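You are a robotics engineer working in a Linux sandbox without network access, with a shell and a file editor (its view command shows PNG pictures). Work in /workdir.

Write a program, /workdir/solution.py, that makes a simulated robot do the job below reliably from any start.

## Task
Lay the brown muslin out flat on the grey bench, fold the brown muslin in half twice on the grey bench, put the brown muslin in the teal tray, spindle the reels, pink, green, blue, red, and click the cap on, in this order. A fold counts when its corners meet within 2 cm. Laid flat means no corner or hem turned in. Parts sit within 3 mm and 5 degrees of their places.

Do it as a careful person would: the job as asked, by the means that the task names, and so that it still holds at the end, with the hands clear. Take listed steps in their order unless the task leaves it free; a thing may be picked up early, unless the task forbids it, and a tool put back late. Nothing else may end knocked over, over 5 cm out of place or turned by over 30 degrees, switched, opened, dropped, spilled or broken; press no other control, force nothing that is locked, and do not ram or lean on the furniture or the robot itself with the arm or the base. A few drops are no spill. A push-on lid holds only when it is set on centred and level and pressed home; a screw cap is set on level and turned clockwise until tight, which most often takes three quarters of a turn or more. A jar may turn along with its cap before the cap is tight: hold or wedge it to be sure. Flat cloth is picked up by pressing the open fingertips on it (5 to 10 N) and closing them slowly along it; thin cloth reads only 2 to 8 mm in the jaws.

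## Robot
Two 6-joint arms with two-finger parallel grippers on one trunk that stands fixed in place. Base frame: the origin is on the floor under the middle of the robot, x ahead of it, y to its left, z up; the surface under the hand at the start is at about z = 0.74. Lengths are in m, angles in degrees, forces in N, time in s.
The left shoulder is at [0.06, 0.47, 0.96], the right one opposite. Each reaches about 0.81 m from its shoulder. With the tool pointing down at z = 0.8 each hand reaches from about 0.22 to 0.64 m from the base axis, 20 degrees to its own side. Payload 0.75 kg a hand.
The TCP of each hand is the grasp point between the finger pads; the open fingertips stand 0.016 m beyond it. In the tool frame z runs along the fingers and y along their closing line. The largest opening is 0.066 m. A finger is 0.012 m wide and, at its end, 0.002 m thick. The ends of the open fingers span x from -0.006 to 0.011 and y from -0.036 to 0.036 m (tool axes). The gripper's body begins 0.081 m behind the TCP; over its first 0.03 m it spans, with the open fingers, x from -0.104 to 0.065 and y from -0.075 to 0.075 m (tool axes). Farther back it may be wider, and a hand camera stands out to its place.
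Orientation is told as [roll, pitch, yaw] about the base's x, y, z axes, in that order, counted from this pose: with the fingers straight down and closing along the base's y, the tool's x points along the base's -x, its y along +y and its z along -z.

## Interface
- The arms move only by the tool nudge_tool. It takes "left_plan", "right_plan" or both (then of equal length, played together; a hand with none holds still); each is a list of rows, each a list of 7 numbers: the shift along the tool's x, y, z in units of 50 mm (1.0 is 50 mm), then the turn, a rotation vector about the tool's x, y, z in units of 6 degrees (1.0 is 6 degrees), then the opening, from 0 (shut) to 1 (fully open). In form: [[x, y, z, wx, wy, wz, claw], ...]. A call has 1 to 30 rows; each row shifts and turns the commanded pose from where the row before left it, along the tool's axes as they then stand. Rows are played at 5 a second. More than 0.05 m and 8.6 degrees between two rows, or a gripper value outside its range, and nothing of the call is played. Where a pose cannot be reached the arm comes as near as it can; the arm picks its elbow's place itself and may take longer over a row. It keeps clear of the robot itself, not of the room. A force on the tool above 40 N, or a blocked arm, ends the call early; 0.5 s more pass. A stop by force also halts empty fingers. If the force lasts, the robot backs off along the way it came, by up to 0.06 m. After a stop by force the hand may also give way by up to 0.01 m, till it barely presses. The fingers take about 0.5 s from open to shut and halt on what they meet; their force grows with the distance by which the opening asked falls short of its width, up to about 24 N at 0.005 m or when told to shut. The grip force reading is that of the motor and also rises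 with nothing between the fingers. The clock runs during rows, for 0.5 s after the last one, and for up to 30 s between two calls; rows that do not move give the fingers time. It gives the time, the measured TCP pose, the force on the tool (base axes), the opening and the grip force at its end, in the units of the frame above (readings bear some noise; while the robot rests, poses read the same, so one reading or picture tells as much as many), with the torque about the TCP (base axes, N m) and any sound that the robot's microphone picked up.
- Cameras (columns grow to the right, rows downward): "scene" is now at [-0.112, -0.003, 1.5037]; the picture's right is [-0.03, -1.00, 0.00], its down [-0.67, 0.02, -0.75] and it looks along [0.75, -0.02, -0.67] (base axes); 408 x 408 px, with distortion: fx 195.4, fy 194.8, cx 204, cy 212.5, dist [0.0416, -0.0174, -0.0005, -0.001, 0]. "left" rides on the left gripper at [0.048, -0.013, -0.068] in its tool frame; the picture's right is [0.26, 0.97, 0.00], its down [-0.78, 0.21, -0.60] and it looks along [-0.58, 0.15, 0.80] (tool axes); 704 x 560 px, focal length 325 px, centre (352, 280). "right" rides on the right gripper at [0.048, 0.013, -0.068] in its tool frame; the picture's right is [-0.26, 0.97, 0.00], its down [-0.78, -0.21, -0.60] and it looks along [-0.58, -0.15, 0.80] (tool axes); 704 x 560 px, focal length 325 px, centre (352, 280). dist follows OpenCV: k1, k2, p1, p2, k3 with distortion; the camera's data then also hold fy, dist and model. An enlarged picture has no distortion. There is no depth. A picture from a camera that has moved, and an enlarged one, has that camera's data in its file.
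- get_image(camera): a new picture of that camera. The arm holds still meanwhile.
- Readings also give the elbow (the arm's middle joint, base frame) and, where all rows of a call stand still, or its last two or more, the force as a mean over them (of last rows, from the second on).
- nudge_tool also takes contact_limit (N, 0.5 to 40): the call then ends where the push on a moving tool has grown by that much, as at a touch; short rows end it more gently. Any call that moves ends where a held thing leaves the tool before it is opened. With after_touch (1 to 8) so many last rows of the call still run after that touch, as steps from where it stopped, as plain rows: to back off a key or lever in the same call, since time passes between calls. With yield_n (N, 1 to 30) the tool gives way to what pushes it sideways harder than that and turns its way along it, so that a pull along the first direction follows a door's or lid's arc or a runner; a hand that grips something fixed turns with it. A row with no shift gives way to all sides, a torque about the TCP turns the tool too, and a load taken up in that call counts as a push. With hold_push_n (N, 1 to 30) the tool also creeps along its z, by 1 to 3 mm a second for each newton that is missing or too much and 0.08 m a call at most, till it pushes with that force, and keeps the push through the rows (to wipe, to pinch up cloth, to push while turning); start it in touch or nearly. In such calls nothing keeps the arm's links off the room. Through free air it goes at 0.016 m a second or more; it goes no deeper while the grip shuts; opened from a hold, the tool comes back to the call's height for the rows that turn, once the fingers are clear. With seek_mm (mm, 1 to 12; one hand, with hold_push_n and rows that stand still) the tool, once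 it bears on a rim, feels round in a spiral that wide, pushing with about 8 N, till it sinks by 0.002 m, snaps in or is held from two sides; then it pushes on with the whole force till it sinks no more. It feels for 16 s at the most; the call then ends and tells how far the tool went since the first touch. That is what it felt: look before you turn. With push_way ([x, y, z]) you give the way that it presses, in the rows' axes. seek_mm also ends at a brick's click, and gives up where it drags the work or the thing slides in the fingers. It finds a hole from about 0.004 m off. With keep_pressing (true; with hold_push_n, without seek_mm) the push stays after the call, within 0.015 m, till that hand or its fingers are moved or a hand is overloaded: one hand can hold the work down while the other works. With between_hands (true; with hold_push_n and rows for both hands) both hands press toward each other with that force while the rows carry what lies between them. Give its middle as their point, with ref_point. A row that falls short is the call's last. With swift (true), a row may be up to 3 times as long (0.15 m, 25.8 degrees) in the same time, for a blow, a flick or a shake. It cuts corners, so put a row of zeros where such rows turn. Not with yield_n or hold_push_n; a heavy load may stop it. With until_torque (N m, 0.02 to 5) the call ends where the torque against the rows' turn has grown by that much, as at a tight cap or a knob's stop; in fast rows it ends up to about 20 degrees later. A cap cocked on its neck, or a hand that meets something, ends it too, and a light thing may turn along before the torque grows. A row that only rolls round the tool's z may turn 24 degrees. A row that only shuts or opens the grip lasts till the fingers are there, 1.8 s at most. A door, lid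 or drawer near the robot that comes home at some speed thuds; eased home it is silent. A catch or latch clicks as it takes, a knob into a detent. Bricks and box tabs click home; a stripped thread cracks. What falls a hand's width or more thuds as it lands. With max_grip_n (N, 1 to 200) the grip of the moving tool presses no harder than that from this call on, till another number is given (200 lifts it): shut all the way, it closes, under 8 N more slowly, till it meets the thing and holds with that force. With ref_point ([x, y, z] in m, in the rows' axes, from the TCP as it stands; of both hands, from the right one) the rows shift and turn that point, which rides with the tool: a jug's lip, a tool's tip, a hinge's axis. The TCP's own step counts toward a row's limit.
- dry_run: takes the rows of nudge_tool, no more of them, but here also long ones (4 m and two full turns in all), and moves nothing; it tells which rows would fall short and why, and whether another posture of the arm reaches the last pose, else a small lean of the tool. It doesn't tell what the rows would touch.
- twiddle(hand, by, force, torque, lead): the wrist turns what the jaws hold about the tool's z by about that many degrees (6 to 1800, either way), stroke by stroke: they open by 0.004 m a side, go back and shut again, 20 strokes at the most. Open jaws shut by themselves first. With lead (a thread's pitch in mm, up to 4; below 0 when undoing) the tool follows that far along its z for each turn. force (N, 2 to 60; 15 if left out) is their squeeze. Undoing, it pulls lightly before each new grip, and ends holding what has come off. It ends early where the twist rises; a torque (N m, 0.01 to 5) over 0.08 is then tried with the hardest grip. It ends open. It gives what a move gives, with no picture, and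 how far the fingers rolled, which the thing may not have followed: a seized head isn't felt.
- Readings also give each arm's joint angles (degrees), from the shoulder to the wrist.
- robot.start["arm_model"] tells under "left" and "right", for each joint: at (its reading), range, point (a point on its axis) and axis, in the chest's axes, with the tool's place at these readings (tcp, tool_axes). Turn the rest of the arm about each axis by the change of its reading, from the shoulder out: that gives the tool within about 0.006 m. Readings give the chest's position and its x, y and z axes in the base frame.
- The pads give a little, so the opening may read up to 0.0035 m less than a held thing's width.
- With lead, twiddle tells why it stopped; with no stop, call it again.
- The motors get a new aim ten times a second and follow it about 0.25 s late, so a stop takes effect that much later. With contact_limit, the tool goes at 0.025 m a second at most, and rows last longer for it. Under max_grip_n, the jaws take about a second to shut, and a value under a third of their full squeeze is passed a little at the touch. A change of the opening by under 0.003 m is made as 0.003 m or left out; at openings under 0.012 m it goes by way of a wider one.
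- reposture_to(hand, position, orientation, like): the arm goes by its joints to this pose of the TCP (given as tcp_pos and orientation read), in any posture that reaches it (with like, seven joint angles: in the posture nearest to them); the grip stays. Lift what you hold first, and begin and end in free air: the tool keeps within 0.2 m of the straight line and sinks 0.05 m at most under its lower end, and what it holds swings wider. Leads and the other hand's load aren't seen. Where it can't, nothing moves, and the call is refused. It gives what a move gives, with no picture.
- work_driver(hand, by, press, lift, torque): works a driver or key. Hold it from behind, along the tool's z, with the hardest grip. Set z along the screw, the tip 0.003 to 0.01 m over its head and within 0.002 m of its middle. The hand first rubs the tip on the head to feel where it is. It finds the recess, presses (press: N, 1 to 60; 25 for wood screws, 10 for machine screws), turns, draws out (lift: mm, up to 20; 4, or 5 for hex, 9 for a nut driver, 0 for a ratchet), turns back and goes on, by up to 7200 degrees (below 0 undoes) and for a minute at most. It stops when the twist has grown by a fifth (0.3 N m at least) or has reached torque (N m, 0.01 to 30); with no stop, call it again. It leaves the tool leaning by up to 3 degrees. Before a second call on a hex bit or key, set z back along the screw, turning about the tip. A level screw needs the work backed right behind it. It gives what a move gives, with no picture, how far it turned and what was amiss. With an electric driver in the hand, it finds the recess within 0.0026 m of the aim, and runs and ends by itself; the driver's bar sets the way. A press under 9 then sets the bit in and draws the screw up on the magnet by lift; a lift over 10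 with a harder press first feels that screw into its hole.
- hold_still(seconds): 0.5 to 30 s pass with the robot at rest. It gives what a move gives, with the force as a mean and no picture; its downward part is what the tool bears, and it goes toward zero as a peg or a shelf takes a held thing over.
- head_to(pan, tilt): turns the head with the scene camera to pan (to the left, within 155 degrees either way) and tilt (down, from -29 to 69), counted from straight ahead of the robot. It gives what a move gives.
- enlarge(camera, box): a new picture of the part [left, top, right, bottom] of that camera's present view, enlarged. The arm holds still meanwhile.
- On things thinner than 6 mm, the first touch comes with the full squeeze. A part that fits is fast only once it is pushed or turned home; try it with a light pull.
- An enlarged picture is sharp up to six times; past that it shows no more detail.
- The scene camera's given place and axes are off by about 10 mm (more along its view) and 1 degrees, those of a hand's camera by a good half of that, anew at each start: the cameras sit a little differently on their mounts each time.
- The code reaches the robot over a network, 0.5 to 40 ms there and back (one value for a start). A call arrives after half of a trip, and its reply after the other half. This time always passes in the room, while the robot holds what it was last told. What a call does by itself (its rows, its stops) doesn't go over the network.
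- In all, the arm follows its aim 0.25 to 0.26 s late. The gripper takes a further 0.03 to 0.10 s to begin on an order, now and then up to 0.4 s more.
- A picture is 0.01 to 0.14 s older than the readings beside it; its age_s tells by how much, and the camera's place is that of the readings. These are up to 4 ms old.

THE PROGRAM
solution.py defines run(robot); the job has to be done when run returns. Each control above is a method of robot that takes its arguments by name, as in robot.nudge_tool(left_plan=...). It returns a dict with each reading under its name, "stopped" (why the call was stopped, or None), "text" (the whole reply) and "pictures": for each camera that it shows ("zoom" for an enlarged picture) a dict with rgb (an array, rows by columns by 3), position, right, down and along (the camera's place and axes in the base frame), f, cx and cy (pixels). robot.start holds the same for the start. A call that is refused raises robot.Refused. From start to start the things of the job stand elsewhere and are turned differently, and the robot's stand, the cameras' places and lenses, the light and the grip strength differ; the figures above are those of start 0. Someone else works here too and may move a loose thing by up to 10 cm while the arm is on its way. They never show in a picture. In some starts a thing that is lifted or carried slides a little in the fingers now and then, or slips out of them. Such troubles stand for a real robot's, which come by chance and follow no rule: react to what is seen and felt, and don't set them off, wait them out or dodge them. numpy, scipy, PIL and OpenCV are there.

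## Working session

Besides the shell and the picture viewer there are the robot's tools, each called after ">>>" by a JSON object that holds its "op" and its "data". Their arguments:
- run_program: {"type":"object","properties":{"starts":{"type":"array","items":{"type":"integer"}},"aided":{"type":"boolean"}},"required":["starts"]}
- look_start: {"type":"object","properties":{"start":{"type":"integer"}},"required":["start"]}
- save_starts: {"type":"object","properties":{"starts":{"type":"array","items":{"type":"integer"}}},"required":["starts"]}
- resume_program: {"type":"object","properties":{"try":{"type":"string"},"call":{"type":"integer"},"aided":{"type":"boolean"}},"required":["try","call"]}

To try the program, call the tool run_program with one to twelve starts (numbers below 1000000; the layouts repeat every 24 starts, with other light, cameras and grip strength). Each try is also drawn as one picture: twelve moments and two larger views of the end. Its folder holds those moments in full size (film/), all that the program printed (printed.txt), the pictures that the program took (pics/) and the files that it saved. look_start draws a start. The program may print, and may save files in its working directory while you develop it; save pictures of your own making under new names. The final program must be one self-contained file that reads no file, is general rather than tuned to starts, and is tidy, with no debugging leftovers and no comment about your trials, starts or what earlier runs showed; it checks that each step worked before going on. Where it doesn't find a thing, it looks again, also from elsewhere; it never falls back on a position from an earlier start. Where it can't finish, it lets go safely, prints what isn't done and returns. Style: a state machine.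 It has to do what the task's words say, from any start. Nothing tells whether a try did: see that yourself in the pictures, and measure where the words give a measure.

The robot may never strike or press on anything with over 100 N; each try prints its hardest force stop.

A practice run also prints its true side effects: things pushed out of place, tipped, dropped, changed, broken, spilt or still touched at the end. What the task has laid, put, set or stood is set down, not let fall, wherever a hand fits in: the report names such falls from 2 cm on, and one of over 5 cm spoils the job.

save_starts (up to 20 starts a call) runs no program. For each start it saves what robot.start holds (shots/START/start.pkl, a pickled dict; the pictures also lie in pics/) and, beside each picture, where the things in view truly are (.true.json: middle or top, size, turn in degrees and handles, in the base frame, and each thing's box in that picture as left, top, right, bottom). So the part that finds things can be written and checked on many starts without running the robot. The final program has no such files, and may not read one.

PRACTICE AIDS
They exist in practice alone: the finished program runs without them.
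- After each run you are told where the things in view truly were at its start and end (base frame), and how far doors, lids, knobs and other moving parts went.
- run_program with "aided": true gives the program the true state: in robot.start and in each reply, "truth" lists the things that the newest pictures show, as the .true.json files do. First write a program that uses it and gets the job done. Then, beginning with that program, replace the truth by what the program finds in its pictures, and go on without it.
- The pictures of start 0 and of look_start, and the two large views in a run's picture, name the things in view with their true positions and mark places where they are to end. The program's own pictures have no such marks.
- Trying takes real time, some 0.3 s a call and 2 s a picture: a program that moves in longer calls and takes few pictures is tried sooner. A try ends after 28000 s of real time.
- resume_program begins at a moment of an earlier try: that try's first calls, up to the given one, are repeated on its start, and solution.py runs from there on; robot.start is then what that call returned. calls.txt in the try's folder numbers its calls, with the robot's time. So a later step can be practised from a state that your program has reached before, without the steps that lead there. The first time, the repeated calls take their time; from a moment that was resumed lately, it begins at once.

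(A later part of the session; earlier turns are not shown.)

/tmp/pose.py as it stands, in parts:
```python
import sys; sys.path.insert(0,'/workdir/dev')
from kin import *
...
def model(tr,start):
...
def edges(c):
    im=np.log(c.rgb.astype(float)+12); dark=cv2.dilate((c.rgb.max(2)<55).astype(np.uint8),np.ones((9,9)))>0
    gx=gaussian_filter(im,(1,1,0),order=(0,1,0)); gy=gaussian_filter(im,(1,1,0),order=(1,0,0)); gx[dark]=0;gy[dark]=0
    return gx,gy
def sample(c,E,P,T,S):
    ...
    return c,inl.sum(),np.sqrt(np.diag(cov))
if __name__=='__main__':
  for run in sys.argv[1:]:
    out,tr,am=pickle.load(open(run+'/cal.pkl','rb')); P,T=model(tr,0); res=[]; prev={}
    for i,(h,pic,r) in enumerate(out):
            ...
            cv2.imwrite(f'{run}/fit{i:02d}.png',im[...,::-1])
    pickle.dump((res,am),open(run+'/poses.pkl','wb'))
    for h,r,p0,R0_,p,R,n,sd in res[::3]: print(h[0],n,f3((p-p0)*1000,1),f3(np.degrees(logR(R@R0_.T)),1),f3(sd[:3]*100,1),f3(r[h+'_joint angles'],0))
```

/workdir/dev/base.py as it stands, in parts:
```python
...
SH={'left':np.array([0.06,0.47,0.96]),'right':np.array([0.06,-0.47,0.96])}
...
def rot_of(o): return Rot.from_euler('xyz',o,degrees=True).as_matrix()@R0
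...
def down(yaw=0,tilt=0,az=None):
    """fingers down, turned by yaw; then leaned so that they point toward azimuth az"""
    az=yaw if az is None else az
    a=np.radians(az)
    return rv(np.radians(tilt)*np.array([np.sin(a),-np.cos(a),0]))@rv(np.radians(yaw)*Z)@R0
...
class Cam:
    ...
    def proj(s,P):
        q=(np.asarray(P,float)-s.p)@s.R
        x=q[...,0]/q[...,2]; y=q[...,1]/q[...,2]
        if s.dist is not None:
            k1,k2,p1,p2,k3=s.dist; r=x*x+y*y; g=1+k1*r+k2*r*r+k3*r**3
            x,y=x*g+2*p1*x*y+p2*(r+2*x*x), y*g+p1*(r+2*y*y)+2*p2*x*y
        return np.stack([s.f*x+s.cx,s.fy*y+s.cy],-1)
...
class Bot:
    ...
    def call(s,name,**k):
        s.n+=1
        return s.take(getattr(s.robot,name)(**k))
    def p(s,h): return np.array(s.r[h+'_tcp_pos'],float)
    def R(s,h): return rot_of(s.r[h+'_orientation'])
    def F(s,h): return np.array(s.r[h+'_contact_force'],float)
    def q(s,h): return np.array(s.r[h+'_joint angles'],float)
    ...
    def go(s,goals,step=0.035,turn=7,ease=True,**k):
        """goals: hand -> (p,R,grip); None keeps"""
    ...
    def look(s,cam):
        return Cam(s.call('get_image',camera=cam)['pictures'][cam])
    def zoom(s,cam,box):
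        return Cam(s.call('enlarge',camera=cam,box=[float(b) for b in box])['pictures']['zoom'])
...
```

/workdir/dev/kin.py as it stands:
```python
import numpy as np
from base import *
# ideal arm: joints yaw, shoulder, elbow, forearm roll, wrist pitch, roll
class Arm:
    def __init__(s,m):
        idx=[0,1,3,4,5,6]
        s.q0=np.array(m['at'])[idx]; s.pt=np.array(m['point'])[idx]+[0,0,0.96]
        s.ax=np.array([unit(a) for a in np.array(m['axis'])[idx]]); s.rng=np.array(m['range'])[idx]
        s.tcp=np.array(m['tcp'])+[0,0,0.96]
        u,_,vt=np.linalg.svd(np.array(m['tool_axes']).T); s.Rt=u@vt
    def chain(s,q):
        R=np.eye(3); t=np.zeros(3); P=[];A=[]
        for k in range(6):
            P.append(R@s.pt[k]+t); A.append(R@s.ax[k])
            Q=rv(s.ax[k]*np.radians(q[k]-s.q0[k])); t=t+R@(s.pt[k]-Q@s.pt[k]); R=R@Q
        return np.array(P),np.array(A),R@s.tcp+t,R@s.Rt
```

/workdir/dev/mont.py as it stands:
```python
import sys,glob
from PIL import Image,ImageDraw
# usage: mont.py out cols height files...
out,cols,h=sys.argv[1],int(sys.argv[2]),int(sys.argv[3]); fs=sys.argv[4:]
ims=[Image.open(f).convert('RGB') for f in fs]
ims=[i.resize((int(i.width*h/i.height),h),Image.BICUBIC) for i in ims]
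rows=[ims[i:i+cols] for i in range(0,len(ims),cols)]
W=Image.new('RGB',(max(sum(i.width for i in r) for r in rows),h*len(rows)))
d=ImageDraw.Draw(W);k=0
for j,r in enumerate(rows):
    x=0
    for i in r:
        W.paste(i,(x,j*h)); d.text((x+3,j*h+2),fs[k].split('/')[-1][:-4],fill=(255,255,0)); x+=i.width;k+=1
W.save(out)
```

View /workdir/view/a.png

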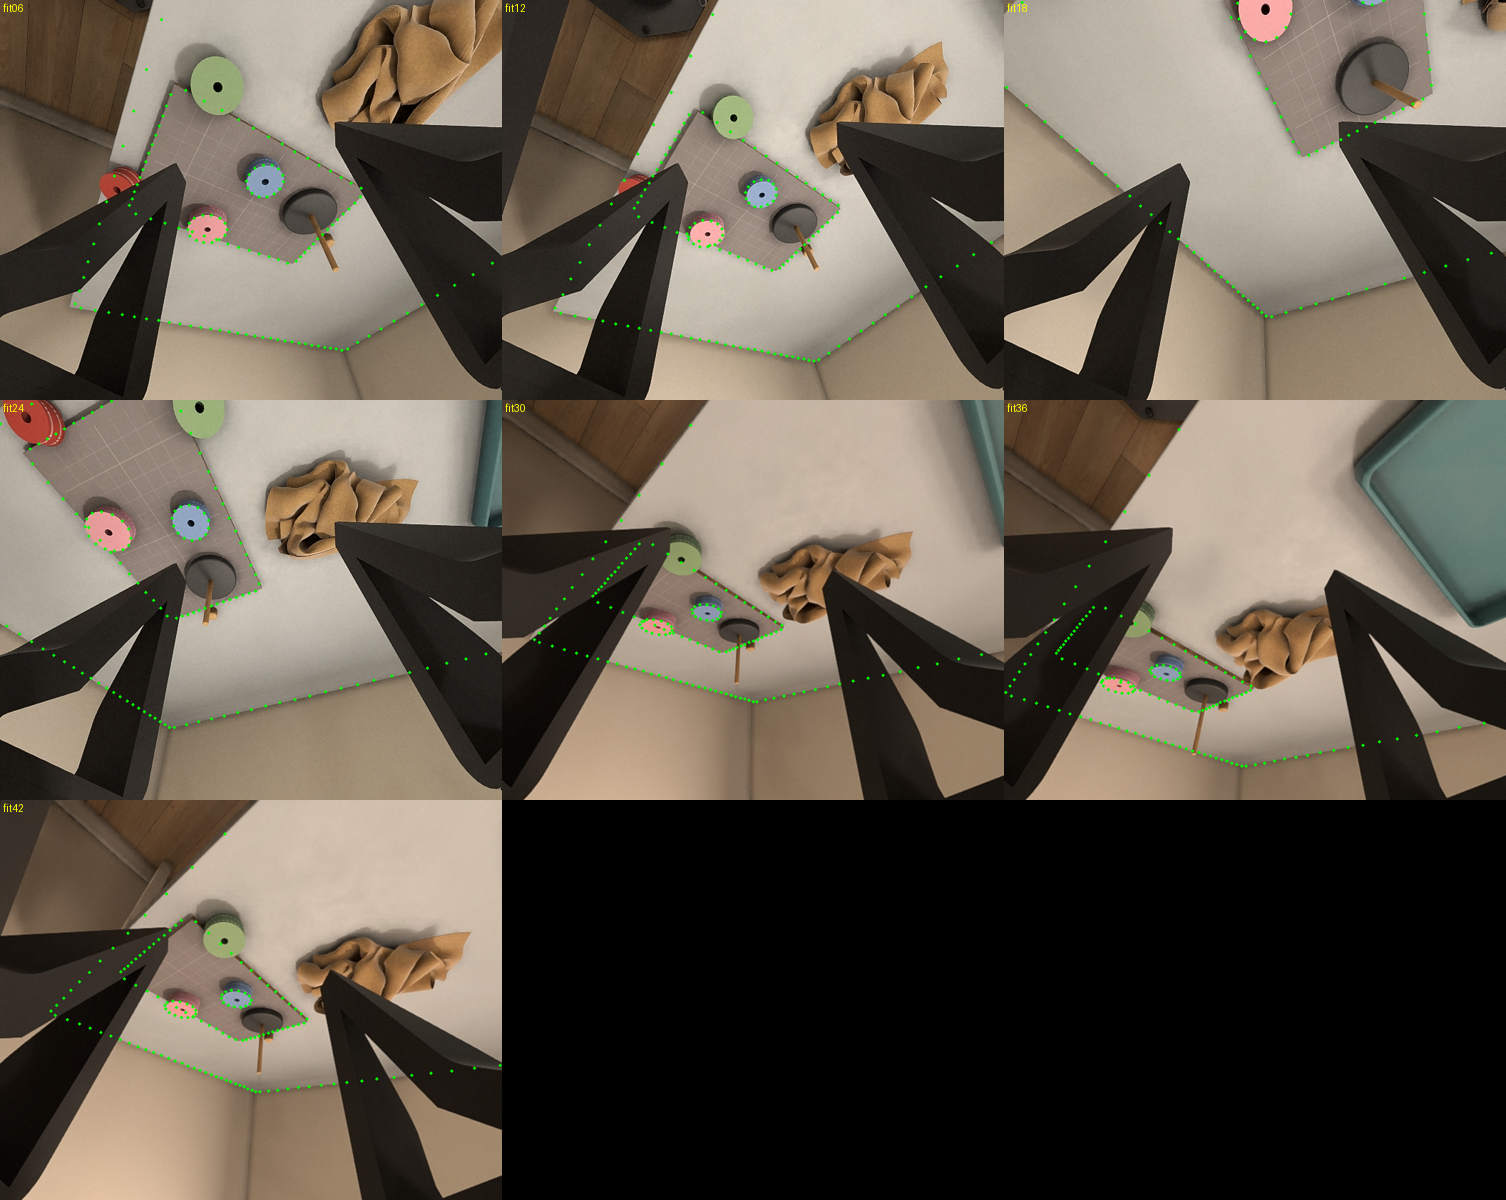

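```bash
cd /workdir; python3 /tmp/pose.py runs/006_start3 runs/006_start4 >/dev/null; cat > /tmp/ba.py <<'E'
import sys; sys.path.insert(0,'/workdir/dev'); sys.path.insert(0,'/tmp')
from pose import *
def build(run,hand):
    out,tr,am=pickle.load(open(run+'/cal.pkl','rb')); res,_=pickle.load(open(run+'/poses.pkl','rb'))
    pics=[o for o in out if o[0] in SH]; arm=Arm(am[hand]); V=[]; qp=None
    for (h,pic,r),rs in zip(pics,res):
        if h!=hand: continue
        c0=Cam(pic); c=copy.copy(c0); c.p,c.R=rs[4],rs[5]
        q=np.array(r[h+'_joint angles'])[[0,1,3,4,5,6]]; Pj,A,tcp,Rt=arm.chain(q)
        p=np.array(r[h+'_tcp_pos']); R=rot_of(r[h+'_orientation'])
        V.append(dict(c0=c0,c=c,E=edges(c0),P=Pj,A=A,p=p,R=R,q=q,sg=np.sign(q-qp) if qp is not None else np.zeros(6),F=np.array(r[h+'_contact_force']),fk=tcp-p)); qp=q
    return tr,V
def grav(v):
    P,A=v['P'],v['A']; ms=[((P[1]+P[2])/2,0.8,1),((P[2]+P[4])/2,0.7,2),(P[4]*0.55+v['p']*0.45,0.9,4)]
    return np.array([sum(m*9.8*np.cross(c-P[k],-Z)@A[k] for c,m,j in ms if j>=k) for k in range(6)])
NAMES=dict(off=6,mt=3,mr=3,f=1,c=2,g=3,b=6,e=4,base=3)
def unpack(x):
    o={};i=0
    for k,n in NAMES.items(): o[k]=x[i:i+n]; i+=n
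    return o
def camof(v,o,ex=None):
    c=copy.copy(v['c0']); d=o['off']+o['b']*v['sg']; g=v.setdefault('g',None)
    if g is None: g=v['g']=grav(v)
    d=d+np.r_[0,o['g'][0]*g[1],o['g'][1]*g[2],0,o['g'][2]*g[4],0]
    p=c.p+v['R']@o['mt']; R=c.R@rv(o['mr'])
    for k in range(5,-1,-1):
        Q=rv(v['A'][k]*d[k]); p=v['P'][k]+Q@(p-v['P'][k]); R=Q@R
    c.p,c.R=p+o['base'],R; c.f=c.fy=c.f*(1+o['f'][0]); c.cx+=o['c'][0]*300; c.cy+=o['c'][1]*300
    return c
def solve(tr,V,use,x=None,first=False):
    P0,T=model(tr,0); N=np.zeros((len(P0),4,3))
    for k,d in enumerate(([1,0,0],[-1,0,0],[0,1,0],[0,-1,0])): N[56+30*k:56+30*(k+1),k]=d
    sd=np.concatenate([np.full(n,(0.05 if k in use else 1e-6)) for k,n in NAMES.items()])
    x=np.zeros(len(sd)) if x is None else x*(sd>1e-5)
    for S in ([4,6,4,3,2] if first else [4,3,2]):
        o=unpack(x); P=P0+np.einsum('nkj,k->nj',N,o['e']); M=[]
        for v in V:
            c=v['c'] if first else camof(v,o)
            u,n,ok,s,g=sample(c,v['E'],P,T,S); k=(g*np.exp(-(s/S)**2*0.5)).argmax(1); ok&=g[np.arange(len(k)),k]>0.03
            M.append((ok,(u+n*s[k][:,None])[ok],n[ok]))
        first=False
        def f(x):
            o=unpack(x); P=P0+np.einsum('nkj,k->nj',N,o['e'])
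            return np.concatenate([((camof(v,o).proj(P[ok])-t)*n).sum(1) for v,(ok,t,n) in zip(V,M)]+[x/sd])
        r=least_squares(f,x,loss='cauchy',f_scale=S/3,x_scale=sd,max_nfev=15); x=r.x
    e=np.abs(r.fun[:-len(x)]); o=unpack(x)
    print(use,'n',len(e),'<1px',(e<1).sum(),'med %.2f'%np.median(e))
    print('    ',{k:f3(np.degrees(o[k]) if k in('off','mr','g','b') else o[k]*1000,2) for k in use})
    return x
if __name__=='__main__':
  for run in sys.argv[1:]:
    tr,V=build(run,'right'); print(run,'fk err',f3(np.abs([v['fk'] for v in V]).max(0)*1000,1))
    x=solve(tr,V,['off','mt','mr','f','c','g','b','e','base'],first=True)
    x=solve(tr,V,['off','mt','mr','f','g','b','e'],x)
    x=solve(tr,V,['off','mt','mr','g','e'],x)
    x=solve(tr,V,['off','mt','mr','e'],x)
E
time python3 /tmp/ba.py runs/006_start0 runs/006_start2 runs/006_start3 runs/006_start4
```

```text
runs/006_start0 fk err [0.5, 0.4, 0.7]
['off', 'mt', 'mr', 'f', 'c', 'g', 'b', 'e', 'base'] n 2109 <1px 2001 med 0.03
     {'off': [0.26, 0.14, -0.39, -0.72, 2.03, 1.37], 'mt': [-1.39, -3.63, -5.67], 'mr': [-0.45, 0.31, -0.09], 'f': [-0.57], 'c': [-2.05, -1.86], 'g': [-0.0, -0.02, 0.05], 'b': [0.0, 0.01, 0.01, 0.01, 0.0, -0.0], 'e': [10.81, 9.53, 16.13, 9.12], 'base': [3.37, -0.19, -3.34]}
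['off', 'mt', 'mr', 'f', 'g', 'b', 'e'] n 2111 <1px 1998 med 0.07
     {'off': [0.1, 0.8, -0.61, -0.75, 1.97, 10.75], 'mt': [-0.66, -10.87, -4.26], 'mr': [-0.49, 6.03, -7.67], 'f': [0.91], 'g': [-0.03, -0.09, 0.46], 'b': [-0.02, 0.01, 0.0, 0.01, 0.01, -0.01], 'e': [10.63, 9.79, 5.65, 10.23]}
['off', 'mt', 'mr', 'g', 'e'] n 2107 <1px 1981 med 0.02
     {'off': [0.08, 0.79, -0.78, -0.75, 1.98, 2.49], 'mt': [-1.69, -4.11, -4.13], 'mr': [-0.49, 1.07, -1.09], 'g': [-0.03, -0.03, 0.37], 'e': [10.9, 9.9, 5.55, 10.45]}
['off', 'mt', 'mr', 'e'] n 2103 <1px 1936 med 0.05
     {'off': [0.16, 0.43, -0.65, -0.82, 1.86, 12.28], 'mt': [-1.51, -11.58, -4.29], 'mr': [-0.4, 6.88, -8.85], 'e': [10.94, 9.9, 13.08, 10.6]}
runs/006_start2 fk err [0.6, 0.6, 0.5]
['off', 'mt', 'mr', 'f', 'c', 'g', 'b', 'e', 'base'] n 1891 <1px 1763 med 0.04
     {'off': [-0.68, 0.03, -0.31, 1.71, -1.27, -0.76], 'mt': [-11.13, -4.39, 7.12], 'mr': [-0.39, 0.06, 0.46], 'f': [2.12], 'c': [-0.18, 0.66], 'g': [0.0, -0.02, 0.02], 'b': [-0.0, 0.0, -0.01, 0.01, -0.01, -0.01], 'e': [9.5, 9.29, 13.16, 9.54], 'base': [-7.55, -1.6, -1.41]}
['off', 'mt', 'mr', 'f', 'g', 'b', 'e'] n 1756 <1px 1488 med 0.38
     {'off': [-0.45, -1.3, -0.14, 1.82, -1.1, -1.0], 'mt': [-16.28, -5.85, 15.2], 'mr': [-0.05, -0.18, 0.82], 'f': [-16.12], 'g': [0.07, 0.19, -0.3], 'b': [0.02, -0.01, -0.02, 0.0, -0.03, 0.08], 'e': [4.92, 13.7, 20.9, 6.55]}
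['off', 'mt', 'mr', 'g', 'e'] n 1816 <1px 1554 med 0.44
     {'off': [-0.29, -1.67, 0.73, 1.72, -1.58, -0.32], 'mt': [-11.66, -5.22, 10.62], 'mr': [-0.3, 0.22, 0.35], 'g': [0.08, 0.12, -0.24], 'e': [6.99, 17.82, 44.24, 6.26]}
['off', 'mt', 'mr', 'e'] n 1779 <1px 1461 med 0.48
     {'off': [-0.4, -0.48, 0.31, 1.89, -1.22, 0.6], 'mt': [-10.28, -7.01, 9.5], 'mr': [-0.46, 0.86, -0.41], 'e': [5.35, 21.39, 13.88, 7.02]}
runs/006_start3 fk err [0.5, 0.7, 0.8]
['off', 'mt', 'mr', 'f', 'c', 'g', 'b', 'e', 'base'] n 2079 <1px 1932 med 0.04
     {'off': [0.1, -0.04, -0.27, -0.46, 1.49, 0.74], 'mt': [-7.64, -1.01, -1.46], 'mr': [0.64, 0.78, -0.13], 'f': [2.06], 'c': [-0.81, -3.16], 'g': [0.01, -0.02, 0.07], 'b': [-0.02, -0.0, -0.01, -0.01, -0.02, -0.01], 'e': [10.58, 9.38, 9.5, 9.52], 'base': [2.99, -1.06, -2.74]}
['off', 'mt', 'mr', 'f', 'g', 'b', 'e'] n 2082 <1px 1937 med 0.13
     {'off': [-0.07, 0.28, -0.52, -0.56, 1.25, 24.91], 'mt': [-6.38, -18.4, -1.13], 'mr': [0.68, 15.14, -19.68], 'f': [5.56], 'g': [-0.01, 0.03, 0.39], 'b': [-0.04, -0.01, -0.02, -0.02, -0.02, -0.01], 'e': [9.9, 9.47, -1.14, 10.09]}
['off', 'mt', 'mr', 'g', 'e'] n 2079 <1px 1903 med 0.05
     {'off': [-0.05, 0.26, -0.28, -0.57, 1.23, 25.8], 'mt': [-7.76, -18.69, -0.53], 'mr': [0.78, 15.66, -20.38], 'g': [-0.01, -0.03, 0.43], 'e': [10.8, 9.7, 3.09, 10.7]}
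['off', 'mt', 'mr', 'e'] n 2079 <1px 1892 med 0.41
     {'off': [-0.05, 0.24, -0.24, -0.59, 1.12, 20.34], 'mt': [-7.6, -14.71, -1.46], 'mr': [0.78, 12.41, -15.96], 'e': [10.7, 9.8, 4.48, 10.96]}
runs/006_start4 fk err [0.4, 0.5, 0.7]
['off', 'mt', 'mr', 'f', 'c', 'g', 'b', 'e', 'base'] n 2351 <1px 2172 med 0.45
     {'off': [2.3, 0.46, -0.08, -6.81, -0.59, -1.07], 'mt': [-3.27, -4.4, 3.72], 'mr': [0.29, 0.67, -1.17], 'f': [-1.55], 'c': [-0.99, 1.6], 'g': [-0.02, -0.0, -0.28], 'b': [-0.01, 0.02, -0.02, -0.01, -0.0, 0.01], 'e': [11.91, 9.72, 32.63, 7.68], 'base': [-1.2, 4.14, -1.29]}
['off', 'mt', 'mr', 'f', 'g', 'b', 'e'] n 2348 <1px 2138 med 0.40
     {'off': [2.67, 0.69, -0.44, -6.73, -0.65, 14.96], 'mt': [-3.06, -15.85, 5.32], 'mr': [0.31, 10.1, -13.97], 'f': [-5.69], 'g': [-0.04, 0.08, -0.48], 'b': [-0.02, 0.0, -0.02, -0.02, -0.01, 0.04], 'e': [14.32, 9.89, 45.08, 7.63]}
['off', 'mt', 'mr', 'g', 'e'] n 2347 <1px 2087 med 0.47
     {'off': [2.67, 0.64, -0.55, -6.71, -0.5, 18.67], 'mt': [-2.07, -18.76, 5.15], 'mr': [0.19, 12.32, -16.93], 'g': [-0.04, 0.08, -0.38], 'e': [13.6, 9.66, 40.74, 6.93]}
['off', 'mt', 'mr', 'e'] n 2350 <1px 2062 med 0.48
     {'off': [2.78, 0.14, -0.09, -6.78, -0.49, 0.67], 'mt': [-2.69, -4.23, 6.64], 'mr': [0.25, 1.55, -2.41], 'e': [14.58, 9.64, 44.16, 6.99]}
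real	0m38.649s
user	1m7.798s
sys	0m0.875s
```

```bash
cd /workdir; cat > solution.py <<'E'
import sys; sys.path.insert(0,'/workdir/dev')
from base import *
def run(robot):
    b=Bot(robot); out=[]
    b.call('head_to',pan=0,tilt=48)
    b.go({'left':([0.30,0.45,1.12],down(0,10)),'right':([0.30,-0.45,1.12],down(0,10))})
    sc=b.look('scene'); out.append(('scene',b.last['pictures']['scene'],dict(b.r)))
    for box in ([84,100,324,340],[60,130,190,260],[220,140,320,240]):
        b.zoom('scene',box); out.append(('scenez',b.last['pictures']['zoom'],dict(b.r)))
    b.go({'left':([0.55,0.2,1.0],down(-10,35,-20)),'right':([0.55,-0.42,1.0],down(0,25))})
    for w in (1,0.6,0.25,0):
        b.call('nudge_tool',left_plan=[[0,0,0,0,0,0,w]]*2,right_plan=[[0,0,0,0,0,0,w]]*2)
        for h in SH:
            b.look(h); out.append((h,b.last['pictures'][h],dict(b.r)))
            if w in (1,0.25): b.zoom(h,[200,120,520,374]); out.append((h+'z',b.last['pictures']['zoom'],dict(b.r)))
    for h,p,r in out: r.pop('text',None)
    pickle.dump((out,b.truth,robot.start['arm_model']),open('fing.pkl','wb'))
E
```

```text
(no output)
```

>>> {"op": "run_program", "data": {"starts": [0,2,3,4,5,13,15,19], "aided": true}}

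```text
start 0: the program ran to its end; ended at 12 s after 23 calls; force stops 0; side effects: none; picture: runs/007_start0/film.png
truly, at the start (base frame, m): brown muslin middle [0.532, -0.039, 0.761], its own corners [[0.489, -0.046, 0.741], [0.537, -0.135, 0.744], [0.537, 0.036, 0.764], [0.536, 0.086, 0.741]], 18% lying open; grey bench top [0.68, 0.035, 0.74], turned -90.0 degrees; tray top [0.504, 0.28, 0.745], turned -84.0 degrees; pink lace reel middle [0.429, -0.33, 0.76], turned 25.0 degrees; green lace reel middle [0.359, -0.155, 0.756], turned -7.0 degrees; blue lace reel middle [0.46, -0.222, 0.76], turned -90.0 degrees; red lace reel middle [0.305, -0.319, 0.756], turned -143.0 degrees; wooden end cap middle [0.639, -0.286, 0.748], turned 97.0 degrees; small project board middle [0.47, -0.27, 0.744], turned -90.0 degrees; teal tray middle [0.504, 0.28, 0.755], turned -84.0 degrees; reel spindle middle [0.56, -0.245, 0.805], turned -90.0 degrees
truly, at the end (base frame, m): brown muslin middle [0.532, -0.039, 0.761], its own corners [[0.489, -0.046, 0.741], [0.537, -0.135, 0.744], [0.537, 0.036, 0.764], [0.536, 0.086, 0.741]], 18% lying open; grey bench top [0.68, 0.035, 0.74], turned -90.0 degrees; tray top [0.504, 0.28, 0.745], turned -84.0 degrees; pink lace reel middle [0.429, -0.33, 0.76], turned 25.0 degrees; green lace reel middle [0.359, -0.155, 0.756], turned -7.0 degrees; blue lace reel middle [0.46, -0.222, 0.76], turned -90.0 degrees; red lace reel middle [0.305, -0.319, 0.756], turned -143.0 degrees; wooden end cap middle [0.639, -0.286, 0.748], turned 97.0 degrees; teal tray middle [0.504, 0.28, 0.755], turned -84.0 degrees; reel spindle middle [0.56, -0.245, 0.805], turned -90.0 degrees; small project board middle [0.47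, -0.27, 0.744], turned -90.0 degrees; yellow t-shirt middle [0.643, 0.549, 0.772], its own corners (two of the hem, then the upper outer ends) [[0.564, 0.545, 0.741], [0.636, 0.553, 0.741], [0.692, 0.451, 0.741], [0.588, 0.626, 0.741]], the middle of its top edge [0.727, 0.527, 0.745], 20% lying open

start 2: the program ran to its end; ended at 12 s after 23 calls; force stops 0; side effects: none; picture: runs/007_start2/film.png
truly, at the start (base frame, m): brown muslin middle [0.5, 0.065, 0.762], its own corners [[0.459, 0.047, 0.741], [0.488, -0.045, 0.751], [0.482, 0.107, 0.779], [0.511, 0.212, 0.774]], 21% lying open; grey bench top [0.63, 0.085, 0.74], turned -90.0 degrees; tray top [0.396, 0.291, 0.745], turned -95.0 degrees; pink lace reel middle [0.44, -0.332, 0.757], turned -127.0 degrees; green lace reel middle [0.287, -0.113, 0.757], turned -53.0 degrees; blue lace reel middle [0.394, -0.2, 0.76], turned -176.0 degrees; red lace reel middle [0.303, -0.245, 0.76], turned 113.0 degrees; wooden end cap middle [0.625, -0.27, 0.751], turned -59.0 degrees; small project board middle [0.42, -0.22, 0.744], turned -90.0 degrees; reel spindle middle [0.51, -0.195, 0.805], turned -90.0 degrees; teal tray middle [0.396, 0.291, 0.755], turned -95.0 degrees
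truly, at the end (base frame, m): brown muslin middle [0.5, 0.065, 0.762], its own corners [[0.459, 0.047, 0.741], [0.488, -0.045, 0.751], [0.482, 0.107, 0.779], [0.511, 0.212, 0.774]], 21% lying open; grey bench top [0.63, 0.085, 0.74], turned -90.0 degrees; tray top [0.396, 0.291, 0.745], turned -95.0 degrees; pink lace reel middle [0.44, -0.332, 0.757], turned -127.0 degrees; green lace reel middle [0.287, -0.113, 0.757], turned -53.0 degrees; blue lace reel middle [0.394, -0.2, 0.76], turned -176.0 degrees; red lace reel middle [0.303, -0.245, 0.76], turned 113.0 degrees; teal tray middle [0.396, 0.291, 0.755], turned -95.0 degrees; reel spindle middle [0.51, -0.195, 0.805], turned -90.0 degrees; small project board middle [0.42, -0.22, 0.744], turned -90.0 degrees

start 3: the program ran to its end; ended at 13 s after 23 calls; force stops 0; side effects: none; picture: runs/007_start3/film.png
truly, at the start (base frame, m): brown muslin middle [0.53, 0.102, 0.764], its own corners [[0.491, 0.093, 0.741], [0.502, 0.006, 0.745], [0.496, 0.15, 0.789], [0.52, 0.244, 0.746]], 19% lying open; tray top [0.429, 0.311, 0.745], turned -101.0 degrees; pink lace reel middle [0.403, -0.218, 0.76], turned -4.0 degrees; green lace reel middle [0.301, -0.189, 0.76], turned -166.0 degrees; blue lace reel middle [0.389, -0.111, 0.757], turned -77.0 degrees; red lace reel middle [0.415, -0.324, 0.757], turned 7.0 degrees; wooden end cap middle [0.52, -0.285, 0.757], turned -90.0 degrees; small project board middle [0.42, -0.22, 0.744], turned -90.0 degrees; reel spindle middle [0.51, -0.195, 0.805], turned -90.0 degrees; teal tray middle [0.429, 0.311, 0.755], turned -101.0 degrees
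truly, at the end (base frame, m): brown muslin middle [0.53, 0.102, 0.764], its own corners [[0.491, 0.093, 0.741], [0.502, 0.006, 0.745], [0.496, 0.15, 0.789], [0.52, 0.244, 0.746]], 19% lying open; tray top [0.429, 0.311, 0.745], turned -101.0 degrees; pink lace reel middle [0.403, -0.218, 0.76], turned -4.0 degrees; green lace reel middle [0.301, -0.189, 0.76], turned -166.0 degrees; blue lace reel middle [0.389, -0.111, 0.757], turned -77.0 degrees; red lace reel middle [0.415, -0.324, 0.757], turned 7.0 degrees; teal tray middle [0.429, 0.311, 0.755], turned -101.0 degrees; reel spindle middle [0.51, -0.195, 0.805], turned -90.0 degrees; small project board middle [0.42, -0.22, 0.744], turned -90.0 degrees

start 4: the program ran to its end; ended at 12 s after 23 calls; force stops 0; side effects: none; picture: runs/007_start4/film.png
truly, at the start (base frame, m): brown muslin middle [0.516, -0.039, 0.762], its own corners [[0.48, -0.024, 0.741], [0.483, -0.151, 0.745], [0.507, 0.025, 0.781], [0.584, 0.088, 0.741]], 19% lying open; grey bench top [0.68, 0.035, 0.74], turned -90.0 degrees; tray top [0.472, 0.279, 0.745], turned -68.0 degrees; pink lace reel middle [0.507, -0.347, 0.76], turned 81.0 degrees; green lace reel middle [0.311, -0.229, 0.758], turned -123.0 degrees; blue lace reel middle [0.453, -0.206, 0.76], turned -100.0 degrees; red lace reel middle [0.422, -0.308, 0.76], turned -35.0 degrees; wooden end cap middle [0.588, -0.315, 0.757], turned -99.0 degrees; small project board middle [0.47, -0.27, 0.744], turned -90.0 degrees; reel spindle middle [0.56, -0.245, 0.805], turned -90.0 degrees; teal tray middle [0.472, 0.279, 0.755], turned -68.0 degrees
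truly, at the end (base frame, m): brown muslin middle [0.516, -0.039, 0.762], its own corners [[0.48, -0.024, 0.741], [0.483, -0.151, 0.745], [0.507, 0.025, 0.781], [0.584, 0.088, 0.741]], 19% lying open; grey bench top [0.68, 0.035, 0.74], turned -90.0 degrees; tray top [0.472, 0.279, 0.745], turned -68.0 degrees; pink lace reel middle [0.507, -0.347, 0.76], turned 81.0 degrees; green lace reel middle [0.311, -0.229, 0.758], turned -123.0 degrees; blue lace reel middle [0.453, -0.206, 0.76], turned -100.0 degrees; red lace reel middle [0.422, -0.308, 0.76], turned -35.0 degrees; teal tray middle [0.472, 0.279, 0.755], turned -68.0 degrees; reel spindle middle [0.56, -0.245, 0.805], turned -90.0 degrees; small project board middle [0.47, -0.27, 0.744], turned -90.0 degrees; yellow t-shirt middle [0.643, 0.549, 0.772], its own corners (two of the hem, then the upper outer ends) [[0.564, 0.545, 0.741], [0.636, 0.553, 0.741], [0.692, 0.451, 0.741], [0.588, 0.626, 0.741]], the middle of its top edge [0.727, 0.527, 0.745], 20% lying open

start 5: the program ran to its end; ended at 12 s after 23 calls; force stops 0; side effects: none; picture: runs/007_start5/film.png
truly, at the start (base frame, m): brown muslin middle [0.541, 0.033, 0.766], its own corners [[0.498, 0.031, 0.741], [0.522, -0.075, 0.743], [0.528, 0.096, 0.784], [0.606, 0.15, 0.741]], 18% lying open; tray top [0.406, 0.294, 0.745], turned -93.0 degrees; pink lace reel middle [0.419, -0.328, 0.757], turned -125.0 degrees; green lace reel middle [0.293, -0.109, 0.756], turned -21.0 degrees; blue lace reel middle [0.497, -0.281, 0.76], turned -89.0 degrees; red lace reel middle [0.326, -0.219, 0.76], turned 47.0 degrees; wooden end cap middle [0.431, -0.112, 0.751], turned -144.0 degrees; teal tray middle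 [0.406, 0.294, 0.755], turned -93.0 degrees; small project board middle [0.42, -0.22, 0.744], turned -90.0 degrees; reel spindle middle [0.51, -0.195, 0.805], turned -90.0 degrees
truly, at the end (base frame, m): brown muslin middle [0.541, 0.033, 0.766], its own corners [[0.498, 0.031, 0.741], [0.522, -0.075, 0.743], [0.528, 0.096, 0.784], [0.606, 0.15, 0.741]], 18% lying open; tray top [0.406, 0.294, 0.745], turned -93.0 degrees; pink lace reel middle [0.419, -0.328, 0.757], turned -125.0 degrees; green lace reel middle [0.293, -0.109, 0.756], turned -21.0 degrees; blue lace reel middle [0.497, -0.281, 0.76], turned -89.0 degrees; red lace reel middle [0.326, -0.219, 0.76], turned 47.0 degrees; teal tray middle [0.406, 0.294, 0.755], turned -93.0 degrees; reel spindle middle [0.51, -0.195, 0.805], turned -90.0 degrees; small project board middle [0.42, -0.22, 0.744], turned -90.0 degrees

start 13: the program ran to its end; ended at 12 s after 23 calls; force stops 0; side effects: none; picture: runs/007_start13/film.png
truly, at the start (base frame, m): brown muslin middle [0.556, 0.032, 0.765], its own corners [[0.524, 0.027, 0.741], [0.567, -0.067, 0.743], [0.54, 0.102, 0.772], [0.579, 0.158, 0.758]], 17% lying open; grey bench top [0.68, 0.035, 0.74], turned -90.0 degrees; tray top [0.516, 0.29, 0.745], turned -95.0 degrees; pink lace reel middle [0.518, -0.381, 0.757], turned 26.0 degrees; green lace reel middle [0.324, -0.22, 0.76], turned -131.0 degrees; blue lace reel middle [0.429, -0.17, 0.759], turned 108.0 degrees; red lace reel middle [0.349, -0.378, 0.757], turned 78.0 degrees; wooden end cap middle [0.486, -0.254, 0.757], turned -21.0 degrees; small project board middle [0.47, -0.27, 0.744], turned -90.0 degrees; reel spindle middle [0.56, -0.245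, 0.805], turned -90.0 degrees; teal tray middle [0.516, 0.29, 0.755], turned -95.0 degrees
truly, at the end (base frame, m): brown muslin middle [0.556, 0.032, 0.765], its own corners [[0.524, 0.027, 0.741], [0.567, -0.067, 0.743], [0.54, 0.102, 0.772], [0.579, 0.158, 0.758]], 17% lying open; grey bench top [0.68, 0.035, 0.74], turned -90.0 degrees; tray top [0.516, 0.29, 0.745], turned -95.0 degrees; pink lace reel middle [0.518, -0.381, 0.757], turned 26.0 degrees; green lace reel middle [0.324, -0.22, 0.76], turned -131.0 degrees; blue lace reel middle [0.429, -0.17, 0.759], turned 108.0 degrees; red lace reel middle [0.349, -0.378, 0.757], turned 78.0 degrees; wooden end cap middle [0.486, -0.254, 0.757], turned -21.0 degrees; teal tray middle [0.516, 0.29, 0.755], turned -95.0 degrees; reel spindle middle [0.56, -0.245, 0.805], turned -90.0 degrees; small project board middle [0.47, -0.27, 0.744], turned -90.0 degrees; yellow t-shirt middle [0.643, 0.549, 0.772], its own corners (two of the hem, then the upper outer ends) [[0.564, 0.545, 0.741], [0.636, 0.553, 0.741], [0.692, 0.451, 0.741], [0.588, 0.626, 0.741]], the middle of its top edge [0.727, 0.527, 0.745], 20% lying open

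start 15: the program ran to its end; ended at 12 s after 23 calls; force stops 0; side effects: none; picture: runs/007_start15/film.png
truly, at the start (base frame, m): brown muslin middle [0.536, -0.04, 0.762], its own corners [[0.503, -0.052, 0.741], [0.565, -0.133, 0.75], [0.508, 0.011, 0.783], [0.514, 0.094, 0.741]], 18% lying open; grey bench top [0.68, 0.035, 0.74], turned -90.0 degrees; tray top [0.493, 0.272, 0.745], turned -64.0 degrees; pink lace reel middle [0.366, -0.377, 0.757], turned 177.0 degrees; green lace reel middle [0.483, -0.353, 0.76], turned -48.0 degrees; blue lace reel middle [0.454, -0.238, 0.76], turned 93.0 degrees; red lace reel middle [0.308, -0.212, 0.757], turned 154.0 degrees; wooden end cap middle [0.496, -0.16, 0.748], turned 102.0 degrees; small project board middle [0.47, -0.27, 0.744], turned -90.0 degrees; reel spindle middle [0.56, -0.245, 0.805], turned -90.0 degrees; teal tray middle [0.493, 0.272, 0.755], turned -64.0 degrees
truly, at the end (base frame, m): brown muslin middle [0.536, -0.04, 0.762], its own corners [[0.503, -0.052, 0.741], [0.565, -0.133, 0.75], [0.508, 0.011, 0.783], [0.514, 0.094, 0.741]], 18% lying open; grey bench top [0.68, 0.035, 0.74], turned -90.0 degrees; tray top [0.493, 0.272, 0.745], turned -64.0 degrees; pink lace reel middle [0.366, -0.377, 0.757], turned 177.0 degrees; green lace reel middle [0.483, -0.353, 0.76], turned -48.0 degrees; blue lace reel middle [0.454, -0.238, 0.76], turned 93.0 degrees; red lace reel middle [0.308, -0.212, 0.757], turned 154.0 degrees; teal tray middle [0.493, 0.272, 0.755], turned -64.0 degrees; reel spindle middle [0.56, -0.245, 0.805], turned -90.0 degrees; small project board middle [0.47, -0.27, 0.744], turned -90.0 degrees; yellow t-shirt middle [0.643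, 0.549, 0.772], its own corners (two of the hem, then the upper outer ends) [[0.564, 0.545, 0.741], [0.636, 0.553, 0.741], [0.692, 0.451, 0.741], [0.588, 0.626, 0.741]], the middle of its top edge [0.727, 0.527, 0.745], 20% lying open

start 19: the program ran to its end; ended at 12 s after 23 calls; force stops 0; side effects: none; picture: runs/007_start19/film.png
truly, at the start (base frame, m): brown muslin middle [0.472, 0.108, 0.766], its own corners [[0.431, 0.092, 0.741], [0.494, 0.01, 0.752], [0.453, 0.162, 0.796], [0.479, 0.238, 0.746]], 18% lying open; grey bench top [0.63, 0.085, 0.74], turned -90.0 degrees; tray top [0.458, 0.297, 0.745], turned -63.0 degrees; pink lace reel middle [0.425, -0.319, 0.759], turned -63.0 degrees; green lace reel middle [0.317, -0.107, 0.756], turned -150.0 degrees; blue lace reel middle [0.41, -0.172, 0.76], turned -90.0 degrees; red lace reel middle [0.279, -0.321, 0.758], turned -3.0 degrees; wooden end cap middle [0.569, -0.278, 0.757], turned 135.0 degrees; small project board middle [0.42, -0.22, 0.744], turned -90.0 degrees; reel spindle middle [0.51, -0.195, 0.805], turned -90.0 degrees; teal tray middle [0.458, 0.297, 0.755], turned -63.0 degrees
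truly, at the end (base frame, m): brown muslin middle [0.472, 0.108, 0.766], its own corners [[0.431, 0.092, 0.741], [0.494, 0.01, 0.752], [0.453, 0.162, 0.796], [0.479, 0.238, 0.746]], 18% lying open; grey bench top [0.63, 0.085, 0.74], turned -90.0 degrees; tray top [0.458, 0.297, 0.745], turned -63.0 degrees; pink lace reel middle [0.425, -0.319, 0.759], turned -63.0 degrees; green lace reel middle [0.317, -0.107, 0.756], turned -150.0 degrees; blue lace reel middle [0.41, -0.172, 0.76], turned -90.0 degrees; red lace reel middle [0.279, -0.321, 0.758], turned -3.0 degrees; teal tray middle [0.458, 0.297, 0.755], turned -63.0 degrees; reel spindle middle [0.51, -0.195, 0.805], turned -90.0 degrees; small project board middle [0.42, -0.22, 0.744], turned -90.0 degrees
```

```bash
cd /workdir; ls runs/007_start0/pics/*.png | tr '\n' ' '; p=runs/007_start0/pics; python3 dev/mont.py view/a.png 3 440 $(ls $p/*.png | tail -12 | sed -n '3,4p;9,12p'); python3 dev/mont.py view/b.png 4 400 $(for s in 0 2 3 4 5 13 15 19; do ls runs/007_start$s/pics/*zoom.png | head -1; done)
```

```text
runs/007_start0/pics/000_left.png runs/007_start0/pics/000_right.png runs/007_start0/pics/000_scene.png runs/007_start0/pics/003_scene.png runs/007_start0/pics/004_zoom.png runs/007_start0/pics/005_zoom.png runs/007_start0/pics/006_zoom.png runs/007_start0/pics/009_left.png runs/007_start0/pics/010_zoom.png runs/007_start0/pics/011_right.png runs/007_start0/pics/012_zoom.png runs/007_start0/pics/015_left.png runs/007_start0/pics/016_right.png runs/007_start0/pics/018_left.png runs/007_start0/pics/019_zoom.png runs/007_start0/pics/020_right.png runs/007_start0/pics/021_zoom.png runs/007_start0/pics/023_left.png runs/007_start0/pics/024_right.png 
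```

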